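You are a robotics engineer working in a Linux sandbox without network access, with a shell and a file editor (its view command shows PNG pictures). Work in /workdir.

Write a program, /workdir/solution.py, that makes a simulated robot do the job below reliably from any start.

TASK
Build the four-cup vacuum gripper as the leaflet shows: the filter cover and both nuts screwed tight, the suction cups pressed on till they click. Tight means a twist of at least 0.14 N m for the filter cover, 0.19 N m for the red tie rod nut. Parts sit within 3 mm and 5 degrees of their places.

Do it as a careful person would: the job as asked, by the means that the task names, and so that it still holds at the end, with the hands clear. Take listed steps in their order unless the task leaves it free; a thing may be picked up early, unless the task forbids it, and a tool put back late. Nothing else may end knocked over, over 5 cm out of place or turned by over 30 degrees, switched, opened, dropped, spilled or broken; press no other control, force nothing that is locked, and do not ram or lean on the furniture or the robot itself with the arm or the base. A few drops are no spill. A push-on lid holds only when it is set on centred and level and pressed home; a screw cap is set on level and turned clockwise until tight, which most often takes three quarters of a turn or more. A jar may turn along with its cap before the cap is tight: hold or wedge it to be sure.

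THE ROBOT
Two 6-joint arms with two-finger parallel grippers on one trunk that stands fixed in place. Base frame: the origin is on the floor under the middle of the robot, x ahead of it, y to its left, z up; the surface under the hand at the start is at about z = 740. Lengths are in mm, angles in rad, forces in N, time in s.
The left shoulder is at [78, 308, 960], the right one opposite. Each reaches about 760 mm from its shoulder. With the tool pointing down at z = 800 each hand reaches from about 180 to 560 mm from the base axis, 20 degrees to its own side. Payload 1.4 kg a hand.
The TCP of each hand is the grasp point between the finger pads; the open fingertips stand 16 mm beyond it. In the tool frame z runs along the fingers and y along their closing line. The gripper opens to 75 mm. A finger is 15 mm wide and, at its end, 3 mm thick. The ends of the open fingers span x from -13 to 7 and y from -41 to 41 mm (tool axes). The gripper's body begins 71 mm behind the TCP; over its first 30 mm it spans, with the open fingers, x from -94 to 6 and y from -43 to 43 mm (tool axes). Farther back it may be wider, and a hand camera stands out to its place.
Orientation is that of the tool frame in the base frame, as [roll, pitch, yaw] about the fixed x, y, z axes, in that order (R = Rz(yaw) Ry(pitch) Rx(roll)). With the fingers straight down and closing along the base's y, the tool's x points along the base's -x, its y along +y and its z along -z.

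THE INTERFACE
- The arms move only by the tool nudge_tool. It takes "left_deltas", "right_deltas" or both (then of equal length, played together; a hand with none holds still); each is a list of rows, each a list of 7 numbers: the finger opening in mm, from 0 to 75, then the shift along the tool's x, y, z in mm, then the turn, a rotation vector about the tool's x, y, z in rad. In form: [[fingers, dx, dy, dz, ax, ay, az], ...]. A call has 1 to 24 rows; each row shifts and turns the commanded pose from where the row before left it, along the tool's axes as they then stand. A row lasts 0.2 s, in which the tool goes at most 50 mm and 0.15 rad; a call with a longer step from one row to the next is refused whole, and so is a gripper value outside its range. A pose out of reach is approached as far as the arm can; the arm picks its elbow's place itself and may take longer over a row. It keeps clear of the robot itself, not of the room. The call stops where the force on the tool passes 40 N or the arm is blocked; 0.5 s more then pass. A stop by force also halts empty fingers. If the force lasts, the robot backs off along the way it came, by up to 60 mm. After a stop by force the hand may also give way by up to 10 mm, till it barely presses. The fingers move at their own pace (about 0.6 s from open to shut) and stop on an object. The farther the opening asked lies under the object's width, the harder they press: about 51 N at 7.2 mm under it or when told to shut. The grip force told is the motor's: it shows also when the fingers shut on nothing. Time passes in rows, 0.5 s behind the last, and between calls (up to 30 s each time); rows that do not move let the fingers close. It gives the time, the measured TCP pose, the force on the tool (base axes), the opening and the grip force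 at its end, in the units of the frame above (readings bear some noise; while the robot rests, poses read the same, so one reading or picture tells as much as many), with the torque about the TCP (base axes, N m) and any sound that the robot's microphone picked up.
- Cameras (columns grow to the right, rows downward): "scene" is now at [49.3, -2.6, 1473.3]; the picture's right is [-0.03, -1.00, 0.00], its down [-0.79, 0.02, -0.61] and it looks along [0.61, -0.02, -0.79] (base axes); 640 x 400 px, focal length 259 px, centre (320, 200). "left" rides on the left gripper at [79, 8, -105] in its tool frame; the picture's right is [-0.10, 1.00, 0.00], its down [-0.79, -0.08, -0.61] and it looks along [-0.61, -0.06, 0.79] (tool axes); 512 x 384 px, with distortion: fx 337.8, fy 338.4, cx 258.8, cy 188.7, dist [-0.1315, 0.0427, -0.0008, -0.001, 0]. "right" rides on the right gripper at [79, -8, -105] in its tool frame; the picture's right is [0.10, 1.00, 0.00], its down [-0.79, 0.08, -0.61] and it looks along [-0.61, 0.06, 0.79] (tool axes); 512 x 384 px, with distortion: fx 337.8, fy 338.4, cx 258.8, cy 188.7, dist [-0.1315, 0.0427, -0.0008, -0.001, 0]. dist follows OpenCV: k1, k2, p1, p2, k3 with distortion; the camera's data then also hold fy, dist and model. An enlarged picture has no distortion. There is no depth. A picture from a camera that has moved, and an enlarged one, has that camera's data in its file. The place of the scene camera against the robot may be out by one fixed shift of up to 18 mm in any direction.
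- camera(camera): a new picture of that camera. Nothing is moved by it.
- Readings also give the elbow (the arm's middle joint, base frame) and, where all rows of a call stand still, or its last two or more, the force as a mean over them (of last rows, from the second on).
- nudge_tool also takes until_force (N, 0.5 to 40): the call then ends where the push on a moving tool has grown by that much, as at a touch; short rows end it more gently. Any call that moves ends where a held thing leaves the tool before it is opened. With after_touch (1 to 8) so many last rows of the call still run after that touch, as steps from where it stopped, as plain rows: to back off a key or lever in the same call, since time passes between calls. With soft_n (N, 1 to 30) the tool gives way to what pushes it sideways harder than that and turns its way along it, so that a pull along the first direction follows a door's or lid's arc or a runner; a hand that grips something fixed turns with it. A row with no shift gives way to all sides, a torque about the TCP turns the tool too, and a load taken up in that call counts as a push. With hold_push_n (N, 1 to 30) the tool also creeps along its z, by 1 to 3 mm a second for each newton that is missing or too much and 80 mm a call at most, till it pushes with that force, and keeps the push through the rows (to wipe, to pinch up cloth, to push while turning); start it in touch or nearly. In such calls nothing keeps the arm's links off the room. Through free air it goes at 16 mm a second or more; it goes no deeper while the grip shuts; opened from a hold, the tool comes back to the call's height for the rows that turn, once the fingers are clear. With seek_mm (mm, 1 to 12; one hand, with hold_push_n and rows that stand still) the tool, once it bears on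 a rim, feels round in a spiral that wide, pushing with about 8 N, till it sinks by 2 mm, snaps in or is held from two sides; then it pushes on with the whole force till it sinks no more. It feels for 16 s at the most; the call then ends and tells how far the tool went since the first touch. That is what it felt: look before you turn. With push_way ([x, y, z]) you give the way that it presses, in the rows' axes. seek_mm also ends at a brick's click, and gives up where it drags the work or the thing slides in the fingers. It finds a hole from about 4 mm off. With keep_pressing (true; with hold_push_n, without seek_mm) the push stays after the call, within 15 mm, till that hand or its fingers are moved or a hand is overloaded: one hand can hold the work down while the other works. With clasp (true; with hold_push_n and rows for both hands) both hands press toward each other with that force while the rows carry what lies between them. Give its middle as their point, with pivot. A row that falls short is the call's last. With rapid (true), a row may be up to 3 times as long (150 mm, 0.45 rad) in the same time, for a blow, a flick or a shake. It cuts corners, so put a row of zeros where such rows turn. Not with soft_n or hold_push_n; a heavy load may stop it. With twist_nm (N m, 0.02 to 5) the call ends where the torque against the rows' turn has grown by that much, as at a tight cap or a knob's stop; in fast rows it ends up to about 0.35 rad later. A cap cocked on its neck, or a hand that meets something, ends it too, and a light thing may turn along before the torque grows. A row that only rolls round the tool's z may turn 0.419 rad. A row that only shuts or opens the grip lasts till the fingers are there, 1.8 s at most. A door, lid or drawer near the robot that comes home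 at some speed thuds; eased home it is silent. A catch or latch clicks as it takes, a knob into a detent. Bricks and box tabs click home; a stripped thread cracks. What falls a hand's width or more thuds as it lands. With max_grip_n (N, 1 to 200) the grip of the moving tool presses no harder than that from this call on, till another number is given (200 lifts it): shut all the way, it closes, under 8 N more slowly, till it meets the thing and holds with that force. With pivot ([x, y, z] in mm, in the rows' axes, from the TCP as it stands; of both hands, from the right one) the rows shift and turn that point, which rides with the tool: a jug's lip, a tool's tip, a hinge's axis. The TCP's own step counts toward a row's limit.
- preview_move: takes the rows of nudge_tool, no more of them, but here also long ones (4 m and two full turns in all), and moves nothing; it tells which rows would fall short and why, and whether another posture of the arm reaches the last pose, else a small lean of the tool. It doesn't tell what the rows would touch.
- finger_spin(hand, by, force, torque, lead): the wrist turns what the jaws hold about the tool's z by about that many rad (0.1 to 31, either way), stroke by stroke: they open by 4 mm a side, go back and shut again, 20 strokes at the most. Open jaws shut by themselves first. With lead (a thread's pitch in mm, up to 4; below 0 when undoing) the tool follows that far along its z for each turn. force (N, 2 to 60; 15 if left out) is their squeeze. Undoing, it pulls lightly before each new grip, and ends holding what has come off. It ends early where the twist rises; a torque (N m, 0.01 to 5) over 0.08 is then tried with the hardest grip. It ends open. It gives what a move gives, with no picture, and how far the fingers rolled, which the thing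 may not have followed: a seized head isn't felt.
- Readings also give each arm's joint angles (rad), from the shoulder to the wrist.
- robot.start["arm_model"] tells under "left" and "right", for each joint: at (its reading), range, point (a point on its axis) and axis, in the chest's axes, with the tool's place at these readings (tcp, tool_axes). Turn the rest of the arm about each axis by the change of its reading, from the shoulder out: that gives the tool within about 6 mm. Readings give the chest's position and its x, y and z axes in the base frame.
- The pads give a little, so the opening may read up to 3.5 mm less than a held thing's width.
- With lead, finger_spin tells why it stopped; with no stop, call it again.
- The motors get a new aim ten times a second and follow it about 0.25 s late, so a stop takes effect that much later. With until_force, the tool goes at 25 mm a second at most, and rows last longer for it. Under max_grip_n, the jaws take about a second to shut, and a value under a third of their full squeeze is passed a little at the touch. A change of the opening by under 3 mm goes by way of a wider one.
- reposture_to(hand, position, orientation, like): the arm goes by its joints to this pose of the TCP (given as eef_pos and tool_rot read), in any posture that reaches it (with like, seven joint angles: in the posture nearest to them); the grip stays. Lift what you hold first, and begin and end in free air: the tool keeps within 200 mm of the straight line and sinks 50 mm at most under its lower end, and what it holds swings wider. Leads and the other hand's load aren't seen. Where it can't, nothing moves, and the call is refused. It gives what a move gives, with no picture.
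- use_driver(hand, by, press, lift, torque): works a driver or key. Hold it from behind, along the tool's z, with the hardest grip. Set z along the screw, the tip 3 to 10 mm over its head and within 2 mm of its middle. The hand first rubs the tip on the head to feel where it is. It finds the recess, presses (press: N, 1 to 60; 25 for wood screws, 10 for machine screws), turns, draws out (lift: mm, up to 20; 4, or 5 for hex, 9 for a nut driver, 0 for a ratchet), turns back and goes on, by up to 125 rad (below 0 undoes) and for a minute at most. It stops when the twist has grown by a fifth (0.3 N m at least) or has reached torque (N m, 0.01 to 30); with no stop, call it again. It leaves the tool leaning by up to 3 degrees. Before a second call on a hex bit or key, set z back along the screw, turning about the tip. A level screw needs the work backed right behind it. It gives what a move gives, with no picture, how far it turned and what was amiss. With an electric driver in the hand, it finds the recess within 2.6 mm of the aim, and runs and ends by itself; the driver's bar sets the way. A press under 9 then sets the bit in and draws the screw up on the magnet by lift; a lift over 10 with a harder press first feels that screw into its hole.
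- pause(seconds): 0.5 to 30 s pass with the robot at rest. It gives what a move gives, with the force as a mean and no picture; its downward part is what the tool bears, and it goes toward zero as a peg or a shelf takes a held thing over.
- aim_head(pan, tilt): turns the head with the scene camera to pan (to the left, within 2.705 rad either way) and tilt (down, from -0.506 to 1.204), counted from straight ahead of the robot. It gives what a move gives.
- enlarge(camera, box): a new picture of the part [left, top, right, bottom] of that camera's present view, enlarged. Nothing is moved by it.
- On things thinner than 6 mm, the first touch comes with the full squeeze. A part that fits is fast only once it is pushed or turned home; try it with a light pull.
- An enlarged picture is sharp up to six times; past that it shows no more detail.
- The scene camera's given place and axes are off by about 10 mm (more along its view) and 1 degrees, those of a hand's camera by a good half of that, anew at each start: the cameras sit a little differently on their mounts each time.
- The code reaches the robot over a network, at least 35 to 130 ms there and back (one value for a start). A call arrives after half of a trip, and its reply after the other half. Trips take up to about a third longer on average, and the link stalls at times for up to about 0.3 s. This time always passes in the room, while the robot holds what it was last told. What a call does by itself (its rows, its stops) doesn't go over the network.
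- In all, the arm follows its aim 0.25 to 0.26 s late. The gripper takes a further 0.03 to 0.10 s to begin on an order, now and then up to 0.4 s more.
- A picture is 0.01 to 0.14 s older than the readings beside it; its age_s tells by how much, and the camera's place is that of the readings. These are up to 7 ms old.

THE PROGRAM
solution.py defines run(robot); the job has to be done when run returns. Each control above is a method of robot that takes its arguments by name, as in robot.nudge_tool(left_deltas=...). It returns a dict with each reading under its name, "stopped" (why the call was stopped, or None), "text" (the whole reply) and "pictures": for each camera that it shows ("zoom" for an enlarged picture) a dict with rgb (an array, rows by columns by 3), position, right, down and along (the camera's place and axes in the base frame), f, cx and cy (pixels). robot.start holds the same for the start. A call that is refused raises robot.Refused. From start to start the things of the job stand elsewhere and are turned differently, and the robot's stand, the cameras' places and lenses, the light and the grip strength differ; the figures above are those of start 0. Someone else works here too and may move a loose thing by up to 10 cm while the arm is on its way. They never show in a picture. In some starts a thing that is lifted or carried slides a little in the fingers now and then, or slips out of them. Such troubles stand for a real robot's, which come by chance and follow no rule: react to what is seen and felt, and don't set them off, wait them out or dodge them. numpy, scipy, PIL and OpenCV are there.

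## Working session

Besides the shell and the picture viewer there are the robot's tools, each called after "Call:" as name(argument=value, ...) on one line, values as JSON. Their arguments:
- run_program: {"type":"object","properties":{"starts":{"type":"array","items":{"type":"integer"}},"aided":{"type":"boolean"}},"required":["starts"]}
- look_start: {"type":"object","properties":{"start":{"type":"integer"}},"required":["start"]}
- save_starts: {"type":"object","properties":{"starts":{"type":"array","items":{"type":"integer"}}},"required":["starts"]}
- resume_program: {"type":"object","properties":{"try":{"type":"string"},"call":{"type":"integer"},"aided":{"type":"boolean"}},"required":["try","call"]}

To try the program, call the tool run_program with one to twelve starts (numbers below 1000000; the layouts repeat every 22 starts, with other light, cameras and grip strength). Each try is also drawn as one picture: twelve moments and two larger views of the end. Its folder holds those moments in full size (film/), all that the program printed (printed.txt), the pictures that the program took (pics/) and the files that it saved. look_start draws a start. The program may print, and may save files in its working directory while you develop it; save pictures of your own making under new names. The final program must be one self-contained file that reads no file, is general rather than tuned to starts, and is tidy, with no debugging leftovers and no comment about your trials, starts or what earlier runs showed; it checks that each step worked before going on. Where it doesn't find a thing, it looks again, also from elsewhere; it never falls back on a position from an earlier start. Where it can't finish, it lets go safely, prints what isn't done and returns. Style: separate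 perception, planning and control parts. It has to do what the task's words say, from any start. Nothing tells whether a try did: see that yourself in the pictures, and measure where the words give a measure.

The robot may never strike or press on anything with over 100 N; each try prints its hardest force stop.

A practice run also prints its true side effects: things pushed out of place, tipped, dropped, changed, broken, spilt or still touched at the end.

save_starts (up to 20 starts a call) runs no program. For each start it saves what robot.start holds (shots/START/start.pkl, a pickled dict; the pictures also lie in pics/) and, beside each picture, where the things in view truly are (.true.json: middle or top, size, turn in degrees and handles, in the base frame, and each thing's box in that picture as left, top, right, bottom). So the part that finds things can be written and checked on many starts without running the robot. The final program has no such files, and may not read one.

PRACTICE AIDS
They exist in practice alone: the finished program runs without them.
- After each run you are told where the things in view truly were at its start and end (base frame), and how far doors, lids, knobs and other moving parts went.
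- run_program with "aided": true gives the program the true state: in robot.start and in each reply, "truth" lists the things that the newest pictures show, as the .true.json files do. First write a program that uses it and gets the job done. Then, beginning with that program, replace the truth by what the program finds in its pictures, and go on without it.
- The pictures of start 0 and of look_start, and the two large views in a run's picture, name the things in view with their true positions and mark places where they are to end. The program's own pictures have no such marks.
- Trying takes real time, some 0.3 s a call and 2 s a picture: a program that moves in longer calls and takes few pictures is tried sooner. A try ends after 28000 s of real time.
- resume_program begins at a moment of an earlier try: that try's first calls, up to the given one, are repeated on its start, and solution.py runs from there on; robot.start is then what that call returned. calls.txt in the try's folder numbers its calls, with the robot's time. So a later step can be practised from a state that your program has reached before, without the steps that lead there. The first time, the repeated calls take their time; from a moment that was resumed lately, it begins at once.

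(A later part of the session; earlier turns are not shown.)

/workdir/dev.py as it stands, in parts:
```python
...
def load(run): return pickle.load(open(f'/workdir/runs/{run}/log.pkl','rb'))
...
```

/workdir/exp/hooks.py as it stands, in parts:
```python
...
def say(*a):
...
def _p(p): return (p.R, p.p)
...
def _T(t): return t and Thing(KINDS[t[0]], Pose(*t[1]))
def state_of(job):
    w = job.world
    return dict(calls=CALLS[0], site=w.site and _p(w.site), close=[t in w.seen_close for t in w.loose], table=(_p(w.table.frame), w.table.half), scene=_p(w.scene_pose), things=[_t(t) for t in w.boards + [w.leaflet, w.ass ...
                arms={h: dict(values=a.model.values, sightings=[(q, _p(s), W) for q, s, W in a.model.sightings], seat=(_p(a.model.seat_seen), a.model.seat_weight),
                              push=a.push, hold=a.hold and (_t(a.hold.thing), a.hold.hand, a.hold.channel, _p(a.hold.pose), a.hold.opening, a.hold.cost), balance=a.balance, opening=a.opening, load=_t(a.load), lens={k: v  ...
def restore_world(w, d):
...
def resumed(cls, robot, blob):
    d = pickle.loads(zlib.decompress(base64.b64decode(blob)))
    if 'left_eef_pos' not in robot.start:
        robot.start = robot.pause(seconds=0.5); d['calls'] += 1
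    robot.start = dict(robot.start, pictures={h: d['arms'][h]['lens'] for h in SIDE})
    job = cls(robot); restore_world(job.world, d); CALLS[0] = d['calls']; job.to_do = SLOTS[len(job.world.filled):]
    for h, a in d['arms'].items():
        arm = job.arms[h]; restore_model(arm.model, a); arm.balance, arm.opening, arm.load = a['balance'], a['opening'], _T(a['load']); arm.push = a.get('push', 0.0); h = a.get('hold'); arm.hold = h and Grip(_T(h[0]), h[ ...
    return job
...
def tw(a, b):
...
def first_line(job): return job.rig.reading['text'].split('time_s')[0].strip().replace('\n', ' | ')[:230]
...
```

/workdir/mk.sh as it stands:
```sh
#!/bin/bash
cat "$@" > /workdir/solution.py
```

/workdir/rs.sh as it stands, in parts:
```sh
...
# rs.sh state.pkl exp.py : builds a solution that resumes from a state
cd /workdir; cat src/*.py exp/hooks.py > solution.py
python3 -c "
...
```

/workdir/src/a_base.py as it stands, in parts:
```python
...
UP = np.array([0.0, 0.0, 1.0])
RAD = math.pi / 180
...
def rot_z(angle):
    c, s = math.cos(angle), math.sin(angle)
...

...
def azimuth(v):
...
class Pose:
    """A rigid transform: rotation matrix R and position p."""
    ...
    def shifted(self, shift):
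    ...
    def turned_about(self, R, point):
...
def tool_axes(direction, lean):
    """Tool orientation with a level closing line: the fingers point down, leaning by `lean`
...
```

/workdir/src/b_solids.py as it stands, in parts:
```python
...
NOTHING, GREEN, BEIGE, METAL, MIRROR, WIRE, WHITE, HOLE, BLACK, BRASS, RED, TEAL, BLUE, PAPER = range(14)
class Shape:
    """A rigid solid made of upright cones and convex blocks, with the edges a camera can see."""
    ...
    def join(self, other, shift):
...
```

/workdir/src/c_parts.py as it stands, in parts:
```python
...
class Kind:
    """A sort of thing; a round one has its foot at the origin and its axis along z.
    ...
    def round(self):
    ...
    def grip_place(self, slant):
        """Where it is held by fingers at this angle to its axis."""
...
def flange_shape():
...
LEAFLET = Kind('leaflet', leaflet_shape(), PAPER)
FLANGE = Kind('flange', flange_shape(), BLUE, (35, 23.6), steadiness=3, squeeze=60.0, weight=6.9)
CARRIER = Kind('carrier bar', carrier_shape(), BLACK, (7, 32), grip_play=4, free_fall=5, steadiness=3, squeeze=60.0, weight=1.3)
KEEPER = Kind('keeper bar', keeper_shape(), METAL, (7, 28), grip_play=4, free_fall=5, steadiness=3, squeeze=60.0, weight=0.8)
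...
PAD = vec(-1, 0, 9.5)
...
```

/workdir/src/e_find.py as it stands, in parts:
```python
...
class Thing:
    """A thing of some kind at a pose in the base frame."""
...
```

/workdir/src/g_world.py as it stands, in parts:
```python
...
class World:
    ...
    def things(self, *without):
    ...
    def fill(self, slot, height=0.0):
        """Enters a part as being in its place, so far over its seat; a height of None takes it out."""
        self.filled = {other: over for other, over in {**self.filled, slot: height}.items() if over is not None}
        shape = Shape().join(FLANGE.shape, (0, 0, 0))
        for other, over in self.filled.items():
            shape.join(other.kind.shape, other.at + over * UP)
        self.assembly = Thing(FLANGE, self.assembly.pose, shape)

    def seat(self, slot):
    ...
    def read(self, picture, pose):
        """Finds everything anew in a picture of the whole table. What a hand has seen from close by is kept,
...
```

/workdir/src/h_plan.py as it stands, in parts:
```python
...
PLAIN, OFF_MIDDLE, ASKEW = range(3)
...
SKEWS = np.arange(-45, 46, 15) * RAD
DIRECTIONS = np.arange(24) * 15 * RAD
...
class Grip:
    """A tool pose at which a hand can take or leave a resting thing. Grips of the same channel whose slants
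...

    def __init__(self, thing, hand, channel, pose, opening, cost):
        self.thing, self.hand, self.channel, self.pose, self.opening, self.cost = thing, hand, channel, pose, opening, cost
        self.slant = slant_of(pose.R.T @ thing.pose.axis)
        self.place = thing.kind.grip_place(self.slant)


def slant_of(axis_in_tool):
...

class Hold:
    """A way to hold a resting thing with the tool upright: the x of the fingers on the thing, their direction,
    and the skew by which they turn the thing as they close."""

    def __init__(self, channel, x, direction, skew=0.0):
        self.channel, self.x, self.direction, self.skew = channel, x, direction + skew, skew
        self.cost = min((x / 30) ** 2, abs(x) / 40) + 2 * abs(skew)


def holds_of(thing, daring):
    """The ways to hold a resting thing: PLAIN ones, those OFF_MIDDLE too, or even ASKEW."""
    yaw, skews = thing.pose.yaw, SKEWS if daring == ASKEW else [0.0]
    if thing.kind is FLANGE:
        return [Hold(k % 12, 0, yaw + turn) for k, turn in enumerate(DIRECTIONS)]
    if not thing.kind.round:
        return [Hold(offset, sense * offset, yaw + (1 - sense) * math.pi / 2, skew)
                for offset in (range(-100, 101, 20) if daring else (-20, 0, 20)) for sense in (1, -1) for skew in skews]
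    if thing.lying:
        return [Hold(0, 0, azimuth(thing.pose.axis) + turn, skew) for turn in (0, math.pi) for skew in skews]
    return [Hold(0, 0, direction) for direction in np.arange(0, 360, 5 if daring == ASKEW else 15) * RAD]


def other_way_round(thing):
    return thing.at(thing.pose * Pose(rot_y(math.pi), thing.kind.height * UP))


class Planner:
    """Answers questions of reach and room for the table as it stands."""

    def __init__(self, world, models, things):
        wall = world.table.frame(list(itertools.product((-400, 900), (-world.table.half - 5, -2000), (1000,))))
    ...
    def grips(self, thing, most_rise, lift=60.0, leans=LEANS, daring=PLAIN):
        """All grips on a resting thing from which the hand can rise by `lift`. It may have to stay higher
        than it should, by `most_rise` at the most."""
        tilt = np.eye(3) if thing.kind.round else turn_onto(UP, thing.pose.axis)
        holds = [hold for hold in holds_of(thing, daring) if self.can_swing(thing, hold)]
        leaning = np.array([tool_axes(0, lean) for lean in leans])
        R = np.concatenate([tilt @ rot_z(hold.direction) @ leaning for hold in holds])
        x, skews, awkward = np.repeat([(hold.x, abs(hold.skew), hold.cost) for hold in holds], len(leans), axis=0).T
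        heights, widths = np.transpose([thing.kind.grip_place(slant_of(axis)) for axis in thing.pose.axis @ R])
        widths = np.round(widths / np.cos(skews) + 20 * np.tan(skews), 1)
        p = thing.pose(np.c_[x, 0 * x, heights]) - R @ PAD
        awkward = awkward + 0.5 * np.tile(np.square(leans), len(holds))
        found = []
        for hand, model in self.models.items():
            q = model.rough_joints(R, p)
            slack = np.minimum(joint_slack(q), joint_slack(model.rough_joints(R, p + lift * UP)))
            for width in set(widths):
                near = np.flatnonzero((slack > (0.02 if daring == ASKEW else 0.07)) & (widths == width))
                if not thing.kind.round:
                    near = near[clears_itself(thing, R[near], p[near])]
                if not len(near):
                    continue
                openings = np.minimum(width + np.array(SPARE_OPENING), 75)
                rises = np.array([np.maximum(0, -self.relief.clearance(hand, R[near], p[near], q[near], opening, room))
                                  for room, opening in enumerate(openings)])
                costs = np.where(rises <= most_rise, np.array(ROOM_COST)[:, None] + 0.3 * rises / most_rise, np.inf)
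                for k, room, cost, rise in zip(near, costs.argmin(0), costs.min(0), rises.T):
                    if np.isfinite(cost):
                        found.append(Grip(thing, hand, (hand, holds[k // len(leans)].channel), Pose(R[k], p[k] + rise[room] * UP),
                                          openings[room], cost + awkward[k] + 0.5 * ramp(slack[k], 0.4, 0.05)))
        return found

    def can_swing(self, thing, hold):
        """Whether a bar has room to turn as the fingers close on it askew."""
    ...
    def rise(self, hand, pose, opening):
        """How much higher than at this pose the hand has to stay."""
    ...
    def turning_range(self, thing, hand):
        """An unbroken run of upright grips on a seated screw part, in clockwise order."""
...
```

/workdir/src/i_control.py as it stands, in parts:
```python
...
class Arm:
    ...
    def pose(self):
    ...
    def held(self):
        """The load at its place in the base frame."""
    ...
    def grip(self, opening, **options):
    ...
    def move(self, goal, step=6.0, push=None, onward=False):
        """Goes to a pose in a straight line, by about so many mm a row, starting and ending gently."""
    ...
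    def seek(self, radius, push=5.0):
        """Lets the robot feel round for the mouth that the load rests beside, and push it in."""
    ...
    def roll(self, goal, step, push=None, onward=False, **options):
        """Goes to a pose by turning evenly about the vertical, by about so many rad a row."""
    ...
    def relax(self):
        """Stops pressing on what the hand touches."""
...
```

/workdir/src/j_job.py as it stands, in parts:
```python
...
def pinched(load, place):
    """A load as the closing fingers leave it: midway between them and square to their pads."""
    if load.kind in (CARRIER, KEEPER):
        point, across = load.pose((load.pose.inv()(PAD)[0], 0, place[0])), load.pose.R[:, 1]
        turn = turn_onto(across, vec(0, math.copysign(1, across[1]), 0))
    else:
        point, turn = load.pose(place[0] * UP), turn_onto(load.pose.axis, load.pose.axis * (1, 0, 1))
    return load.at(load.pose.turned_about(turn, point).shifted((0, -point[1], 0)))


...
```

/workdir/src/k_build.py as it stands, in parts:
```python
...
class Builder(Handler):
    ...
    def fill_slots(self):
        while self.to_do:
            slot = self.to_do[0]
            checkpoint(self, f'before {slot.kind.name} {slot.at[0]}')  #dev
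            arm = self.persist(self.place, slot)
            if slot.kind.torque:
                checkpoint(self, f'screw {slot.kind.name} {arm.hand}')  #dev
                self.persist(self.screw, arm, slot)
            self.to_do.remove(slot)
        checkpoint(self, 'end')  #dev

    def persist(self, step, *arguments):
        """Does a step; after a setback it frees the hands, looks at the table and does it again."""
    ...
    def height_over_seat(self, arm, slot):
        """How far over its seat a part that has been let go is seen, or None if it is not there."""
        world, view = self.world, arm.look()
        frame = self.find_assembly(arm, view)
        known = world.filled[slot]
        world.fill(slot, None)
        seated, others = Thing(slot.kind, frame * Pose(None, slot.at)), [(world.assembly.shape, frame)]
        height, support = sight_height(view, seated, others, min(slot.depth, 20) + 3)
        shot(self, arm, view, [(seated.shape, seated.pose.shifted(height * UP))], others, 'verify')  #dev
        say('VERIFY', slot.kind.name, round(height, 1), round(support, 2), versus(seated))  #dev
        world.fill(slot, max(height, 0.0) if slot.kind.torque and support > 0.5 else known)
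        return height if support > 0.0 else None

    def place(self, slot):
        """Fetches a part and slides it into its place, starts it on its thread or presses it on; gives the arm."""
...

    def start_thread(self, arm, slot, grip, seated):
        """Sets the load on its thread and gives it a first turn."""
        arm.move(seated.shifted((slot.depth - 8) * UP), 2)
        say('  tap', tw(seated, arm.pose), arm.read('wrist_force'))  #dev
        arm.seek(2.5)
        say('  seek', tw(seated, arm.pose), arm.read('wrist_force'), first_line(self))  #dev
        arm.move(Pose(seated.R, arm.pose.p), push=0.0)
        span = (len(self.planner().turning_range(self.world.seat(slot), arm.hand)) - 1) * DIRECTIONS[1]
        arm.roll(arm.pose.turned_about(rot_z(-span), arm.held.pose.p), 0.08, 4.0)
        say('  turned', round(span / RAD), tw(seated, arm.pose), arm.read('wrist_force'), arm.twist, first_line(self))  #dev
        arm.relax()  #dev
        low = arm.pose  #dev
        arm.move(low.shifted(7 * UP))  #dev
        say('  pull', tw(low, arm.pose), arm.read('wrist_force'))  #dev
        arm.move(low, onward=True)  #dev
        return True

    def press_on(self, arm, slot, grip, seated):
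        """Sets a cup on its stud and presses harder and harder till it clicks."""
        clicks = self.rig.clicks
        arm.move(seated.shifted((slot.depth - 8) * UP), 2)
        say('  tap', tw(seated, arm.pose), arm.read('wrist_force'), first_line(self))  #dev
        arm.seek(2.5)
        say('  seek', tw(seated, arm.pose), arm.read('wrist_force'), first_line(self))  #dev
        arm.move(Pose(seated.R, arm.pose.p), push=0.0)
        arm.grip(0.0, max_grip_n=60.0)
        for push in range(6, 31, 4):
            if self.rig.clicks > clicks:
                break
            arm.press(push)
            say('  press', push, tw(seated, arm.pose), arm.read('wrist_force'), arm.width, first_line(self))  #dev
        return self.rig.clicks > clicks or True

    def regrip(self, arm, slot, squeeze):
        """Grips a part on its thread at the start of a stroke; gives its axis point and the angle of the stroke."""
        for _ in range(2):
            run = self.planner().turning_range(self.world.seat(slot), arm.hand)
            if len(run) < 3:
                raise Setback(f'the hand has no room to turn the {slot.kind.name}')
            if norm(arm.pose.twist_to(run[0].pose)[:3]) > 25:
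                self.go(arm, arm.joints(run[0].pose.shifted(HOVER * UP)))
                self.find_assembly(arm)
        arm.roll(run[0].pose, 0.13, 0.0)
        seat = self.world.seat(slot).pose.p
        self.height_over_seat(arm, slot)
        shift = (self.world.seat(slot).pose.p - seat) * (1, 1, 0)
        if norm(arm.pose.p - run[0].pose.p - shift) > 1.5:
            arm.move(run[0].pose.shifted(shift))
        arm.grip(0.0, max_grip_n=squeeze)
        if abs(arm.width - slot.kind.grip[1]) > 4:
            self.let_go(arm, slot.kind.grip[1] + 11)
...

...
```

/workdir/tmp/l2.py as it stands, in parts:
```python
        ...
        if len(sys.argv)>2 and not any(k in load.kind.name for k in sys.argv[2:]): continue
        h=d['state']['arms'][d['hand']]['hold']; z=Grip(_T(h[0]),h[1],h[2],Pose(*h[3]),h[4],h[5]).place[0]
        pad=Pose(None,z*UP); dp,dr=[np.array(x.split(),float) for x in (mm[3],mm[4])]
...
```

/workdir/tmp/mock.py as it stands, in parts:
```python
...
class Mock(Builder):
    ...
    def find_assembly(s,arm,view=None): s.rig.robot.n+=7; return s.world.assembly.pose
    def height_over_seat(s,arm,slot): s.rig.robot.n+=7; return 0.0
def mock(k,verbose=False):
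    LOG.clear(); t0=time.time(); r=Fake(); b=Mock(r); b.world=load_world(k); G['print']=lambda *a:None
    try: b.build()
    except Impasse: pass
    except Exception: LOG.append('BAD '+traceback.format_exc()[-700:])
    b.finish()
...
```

```bash
cd /workdir && python3 - <<'E'
from tmp.ed import *
# flange: block grip and neck grip
sub('src/c_parts.py',"FLANGE = Kind('flange', flange_shape(), BLUE, (35, 23.6), steadiness=3, squeeze=60.0, weight=6.9)","FLANGE = Kind('flange', flange_shape(), BLUE, (23, 38), steadiness=3, squeeze=60.0, weight=6.9)\nFLANGE_NECK = (35, 23.6)")
sub('src/h_plan.py','''    def __init__(self, thing, hand, channel, pose, opening, cost):
        self.thing, self.hand, self.channel, self.pose, self.opening, self.cost = thing, hand, channel, pose, opening, cost
        self.slant = slant_of(pose.R.T @ thing.pose.axis)
        self.place = thing.kind.grip_place(self.slant)
''','''    def __init__(self, thing, hand, hold, pose, opening, cost):
        self.thing, self.hand, self.channel, self.pose, self.opening, self.cost = thing, hand, (hand, hold.channel), pose, opening, cost
        self.slant = slant_of(pose.R.T @ thing.pose.axis)
        self.place = hold.place or thing.kind.grip_place(self.slant)
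''')
cut('src/h_plan.py','class Hold:','def other_way_round','''class Hold:
    """A way to hold a resting thing with the tool upright: the x of the fingers on the thing, their direction,
    the skew by which they turn the thing as they close, and the place that they grip if it is a shallow one."""

    def __init__(self, channel, x, direction, skew=0.0, place=None):
        self.channel, self.x, self.direction, self.skew, self.place = channel, x, direction + skew, skew, place

    def cost(self, lean):
        shallow = 0.3 + 8 * lean ** 2 if self.place else 0.0
        return min((self.x / 30) ** 2, abs(self.x) / 40) + 2 * abs(self.skew) + 0.5 * lean ** 2 + shallow


def holds_of(thing, daring):
    """The ways to hold a resting thing: PLAIN ones, those OFF_MIDDLE too, or even ASKEW."""
    def across(offsets, skews):
        return [Hold(offset, sense * offset, thing.pose.yaw + (1 - sense) * math.pi / 2, skew)
                for offset in offsets for sense in (1, -1) for skew in skews]

    skews = SKEWS if daring == ASKEW else [0.0]
    if thing.kind is FLANGE:
        return across(range(-20, 21, 10), [0.0]) + [Hold(f'neck {k % 12}', 0, thing.pose.yaw + turn, place=FLANGE_NECK)
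                                                    for k, turn in enumerate(DIRECTIONS) if abs(math.sin(turn)) > 0.4]
    if not thing.kind.round:
        return across(range(-100, 101, 20) if daring else (-20, 0, 20), skews)
    if thing.lying:
        return [Hold(0, 0, azimuth(thing.pose.axis) + turn, skew) for turn in (0, math.pi) for skew in skews]
    return [Hold(0, 0, direction) for direction in np.arange(0, 360, 5 if daring == ASKEW else 15) * RAD]


''')
sub('src/h_plan.py','''        holds = [hold for hold in holds_of(thing, daring) if self.can_swing(thing, hold)]
        leaning = np.array([tool_axes(0, lean) for lean in leans])
        R = np.concatenate([tilt @ rot_z(hold.direction) @ leaning for hold in holds])
        x, skews, awkward = np.repeat([(hold.x, abs(hold.skew), hold.cost) for hold in holds], len(leans), axis=0).T
        heights, widths = np.transpose([thing.kind.grip_place(slant_of(axis)) for axis in thing.pose.axis @ R])
        widths = np.round(widths / np.cos(skews) + 20 * np.tan(skews), 1)
        p = thing.pose(np.c_[x, 0 * x, heights]) - R @ PAD
        awkward = awkward + 0.5 * np.tile(np.square(leans), len(holds))
''','''        holds = [hold for hold in holds_of(thing, daring) if self.can_swing(thing, hold)]
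        leaning = np.array([tool_axes(0, lean) for lean in leans])
        R = np.concatenate([tilt @ rot_z(hold.direction) @ leaning for hold in holds])
        holds, awkward = zip(*[(hold, hold.cost(lean)) for hold in holds for lean in leans])
        x, skews, heights, widths = np.transpose([(hold.x, abs(hold.skew), *(hold.place or thing.kind.grip_place(slant_of(axis))))
                                                  for hold, axis in zip(holds, thing.pose.axis @ R)])
        widths = np.round(widths / np.cos(skews) + 20 * np.tan(skews), 1)
        p = thing.pose(np.c_[x, 0 * x, heights]) - R @ PAD
''')
sub('src/h_plan.py',"Grip(thing, hand, (hand, holds[k // len(leans)].channel), Pose(R[k], p[k] + rise[room] * UP),\n                                          openings[room], cost","Grip(thing, hand, holds[k], Pose(R[k], p[k] + rise[room] * UP), openings[room],\n                                          cost")
sub('src/j_job.py',"    if load.kind in (CARRIER, KEEPER):\n        point, across","    if not load.kind.round and place != FLANGE_NECK:\n        point, across")
# assembly without a part
sub('src/g_world.py','''        """Enters a part as being in its place, so far over its seat; a height of None takes it out."""
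        self.filled = {other: over for other, over in {**self.filled, slot: height}.items() if over is not None}
        shape = Shape().join(FLANGE.shape, (0, 0, 0))
        for other, over in self.filled.items():
            shape.join(other.kind.shape, other.at + over * UP)
        self.assembly = Thing(FLANGE, self.assembly.pose, shape)
''','''        """Enters a part as being in its place, so far over its seat."""
        self.filled[slot] = height
        self.assembly = self.assembly_without(None)

    def vacate(self, slot):
        self.filled.pop(slot, None)
        self.assembly = self.assembly_without(None)

    def assembly_without(self, slot):
        shape = Shape().join(FLANGE.shape, (0, 0, 0))
        for other, over in self.filled.items():
            if other is not slot:
                shape.join(other.kind.shape, other.at + over * UP)
        return Thing(FLANGE, self.assembly.pose, shape)
''')
sub('src/k_build.py','''        known = world.filled[slot]
        world.fill(slot, None)
        seated, others = Thing(slot.kind, frame * Pose(None, slot.at)), [(world.assembly.shape, frame)]
''','''        seated, others = Thing(slot.kind, frame * Pose(None, slot.at)), [(world.assembly_without(slot).shape, frame)]
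''')
sub('src/k_build.py','''        world.fill(slot, max(height, 0.0) if slot.kind.torque and support > 0.5 else known)
''','''        if slot.kind.torque and support > 0.5:
            world.fill(slot, max(height, 0.0))
''')
cut('src/k_build.py','    def start_thread(','    def press_on(','''    def turning_grips(self, arm, slot):
        world = self.world
        planner = Planner(world, self.models, world.things(world.assembly) + [world.assembly_without(slot)])
        return planner.turning_range(world.seat(slot), arm.hand)

    def start_thread(self, arm, slot, grip, seated):
        """Sets the load on its thread, gives it a first turn and tries with a light pull whether it has taken."""
        arm.move(seated.shifted((slot.depth - 8) * UP), 2)
        say('  tap', tw(seated, arm.pose), arm.read('wrist_force'))  #dev
        if arm.pose.p[2] - seated.p[2] > slot.depth - 0.7:
            arm.seek(2.5)
            say('  seek', tw(seated, arm.pose), arm.read('wrist_force'), first_line(self))  #dev
        arm.move(Pose(seated.R, arm.pose.p), push=0.0)
        span = max(3, len(self.turning_grips(arm, slot)) - 1) * DIRECTIONS[1]
        arm.roll(arm.pose.turned_about(rot_z(-span), arm.held.pose.p), 0.08, 4.0)
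        say('  turned', round(span / RAD), tw(seated, arm.pose), arm.read('wrist_force'), arm.twist, first_line(self))  #dev
        arm.relax()
        low = arm.pose
        arm.move(low.shifted(7 * UP))
        lifted = arm.pose.p[2] - low.p[2]
        say('  pull', tw(low, arm.pose), arm.read('wrist_force'))  #dev
        arm.move(low, onward=True)
        return lifted < 2.5

''')
sub('src/k_build.py',"run = self.planner().turning_range(self.world.seat(slot), arm.hand)\n            if len","run = self.turning_grips(arm, slot)\n            if len")
sub('src/k_build.py','''                self.persist(self.screw, arm, slot)
''','''                try:  #dev
                    self.persist(self.screw, arm, slot)  #dev
                except Impasse:  #dev
                    say('SCREW GIVEN UP'); self.world.fill(slot)  #dev
                if 0:  #dev
                  self.persist(self.screw, arm, slot)
''')
sub('exp/hooks.py',"a.hold.hand, a.hold.channel, _p(a.hold.pose)","a.hold.hand, (a.hold.channel[1], 0, 0, 0.0, a.hold.place), _p(a.hold.pose)")
sub('exp/hooks.py',"Grip(_T(h[0]), h[1], h[2], Pose","Grip(_T(h[0]), h[1], Hold(*h[2]), Pose")
sub('tmp/l2.py',"Grip(_T(h[0]),h[1],h[2],Pose(*h[3]),h[4],h[5]).place[0]","h[2][4][0]")
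sub('tmp/mock.py',"    def height_over_seat(s,arm,slot): s.rig.robot.n+=7; return 0.0","""    def height_over_seat(s,arm,slot):
        s.rig.robot.n+=7
        if slot.kind.torque: s.world.fill(slot,slot.depth-1)
        return 0.0
    def start_thread(s,*a): super().start_thread(*a); return True
    def regrip(s,arm,slot,squeeze): arm.fake=slot.kind.grip[1]; return super().regrip(arm,slot,squeeze)""")
E
grep -h -A1 -E "sight suction" runs/021_start11/log.txt | head -3 | cut -c1-200;  grep -h "load" runs/021_start11/log.txt | head -2 | cut -c1-200; (./py tmp/mock.py 0 2 3 5 6 7 & ./py tmp/mock.py 10 11 12 17 18 19; wait) | cut -c1-250
```

```text
[74 121s] sight suction cup 0.86 0.95 [ 0.07 -0.13 -0.4 ] [ 0.1  0.3 -0. ] 
[77 126s] at grip [-0.17  0.97  0.09] [-0.1 -0.1 -0.1]
--
[80 130s] load 0.69 [-0.25 -0.03 -0.11] [-0.2  0.   0. ] at [-2.43 -0.03  6.72] 30.6 
[82 134s] load 0.69 [ 0.01  0.01 -0.03] [-0.  0. -0.] at [-2.42 -0.03  6.69] 30.6 
10 left 0 sim 916 cpu 11 legs 24 maxcost 1.4 | SITE [380. 140. 740.] 100 ['nut']
0 left 0 sim 1011 cpu 15 legs 27 maxcost 3.8 | SITE [300.  20. 740.] 90 ['filter cover', 'spring']
11 left 0 sim 980 cpu 13 legs 27 maxcost 2.6 | SITE [320. 110. 740.] 80 ['suction cup']
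2 left 0 sim 995 cpu 13 legs 29 maxcost 3.4 | SITE [350.  30. 740.] 60 ['filter cover']
12 left 0 sim 1049 cpu 13 legs 28 maxcost 2.3 | SITE [360. 120. 740.] 70 []
3 left 0 sim 953 cpu 11 legs 26 maxcost 2.1 | SITE [350. -20. 740.] 70 ['nut', 'spring']
17 left 0 sim 926 cpu 10 legs 24 maxcost 3.0 | SITE [380. -20. 740.] 110 ['spacer']
5 left 0 sim 922 cpu 12 legs 25 maxcost 2.1 | SITE [410.  50. 740.] 90 []
18 left 0 sim 971 cpu 12 legs 26 maxcost 3.1 | SITE [370. 100. 740.] 90 ['filter cover']
6 left 0 sim 1005 cpu 12 legs 28 maxcost 3.2 | SITE [410. 140. 740.] 70 ['plunger']
19 left 0 sim 1001 cpu 11 legs 28 maxcost 3.4 | SITE [330.  80. 740.] 60 ['nut', 'spring']
7 left 0 sim 990 cpu 11 legs 27 maxcost 2.0 | SITE [340. 130. 740.] 70 []
```

```bash
cd /workdir && for d in runs/021_start*; do echo $d $(stat -c %y $d/log.txt | cut -c12-19) $(ls -tr $d/*.jpg | head -1 | xargs stat -c %y | cut -c12-19) $(tail -1 $d/log.txt | cut -c1-12); done; ./mk.sh src/*.py exp/hooks.py
```

```text
runs/021_start0 16:36:52 16:26:38 [254 402s] S
runs/021_start10 16:36:51 16:26:48 [264 333s] S
runs/021_start11 16:35:04 16:28:09 [196 279s] S
runs/021_start12 16:38:40 16:28:13 [288 414s] S
runs/021_start17 16:37:09 16:26:47 [261 390s] S
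runs/021_start18 16:35:58 16:27:31 [220 347s] S
runs/021_start19 16:35:07 16:27:41 [236 309s] S
runs/021_start2 16:38:02 16:26:48 [312 407s] S
runs/021_start3 16:36:15 16:27:26 [217 345s] S
runs/021_start5 16:35:57 16:28:13 [226 299s] S
runs/021_start6 16:37:12 16:28:13 [214 346s] S
runs/021_start7 16:36:48 16:27:39 [247 325s] S
```

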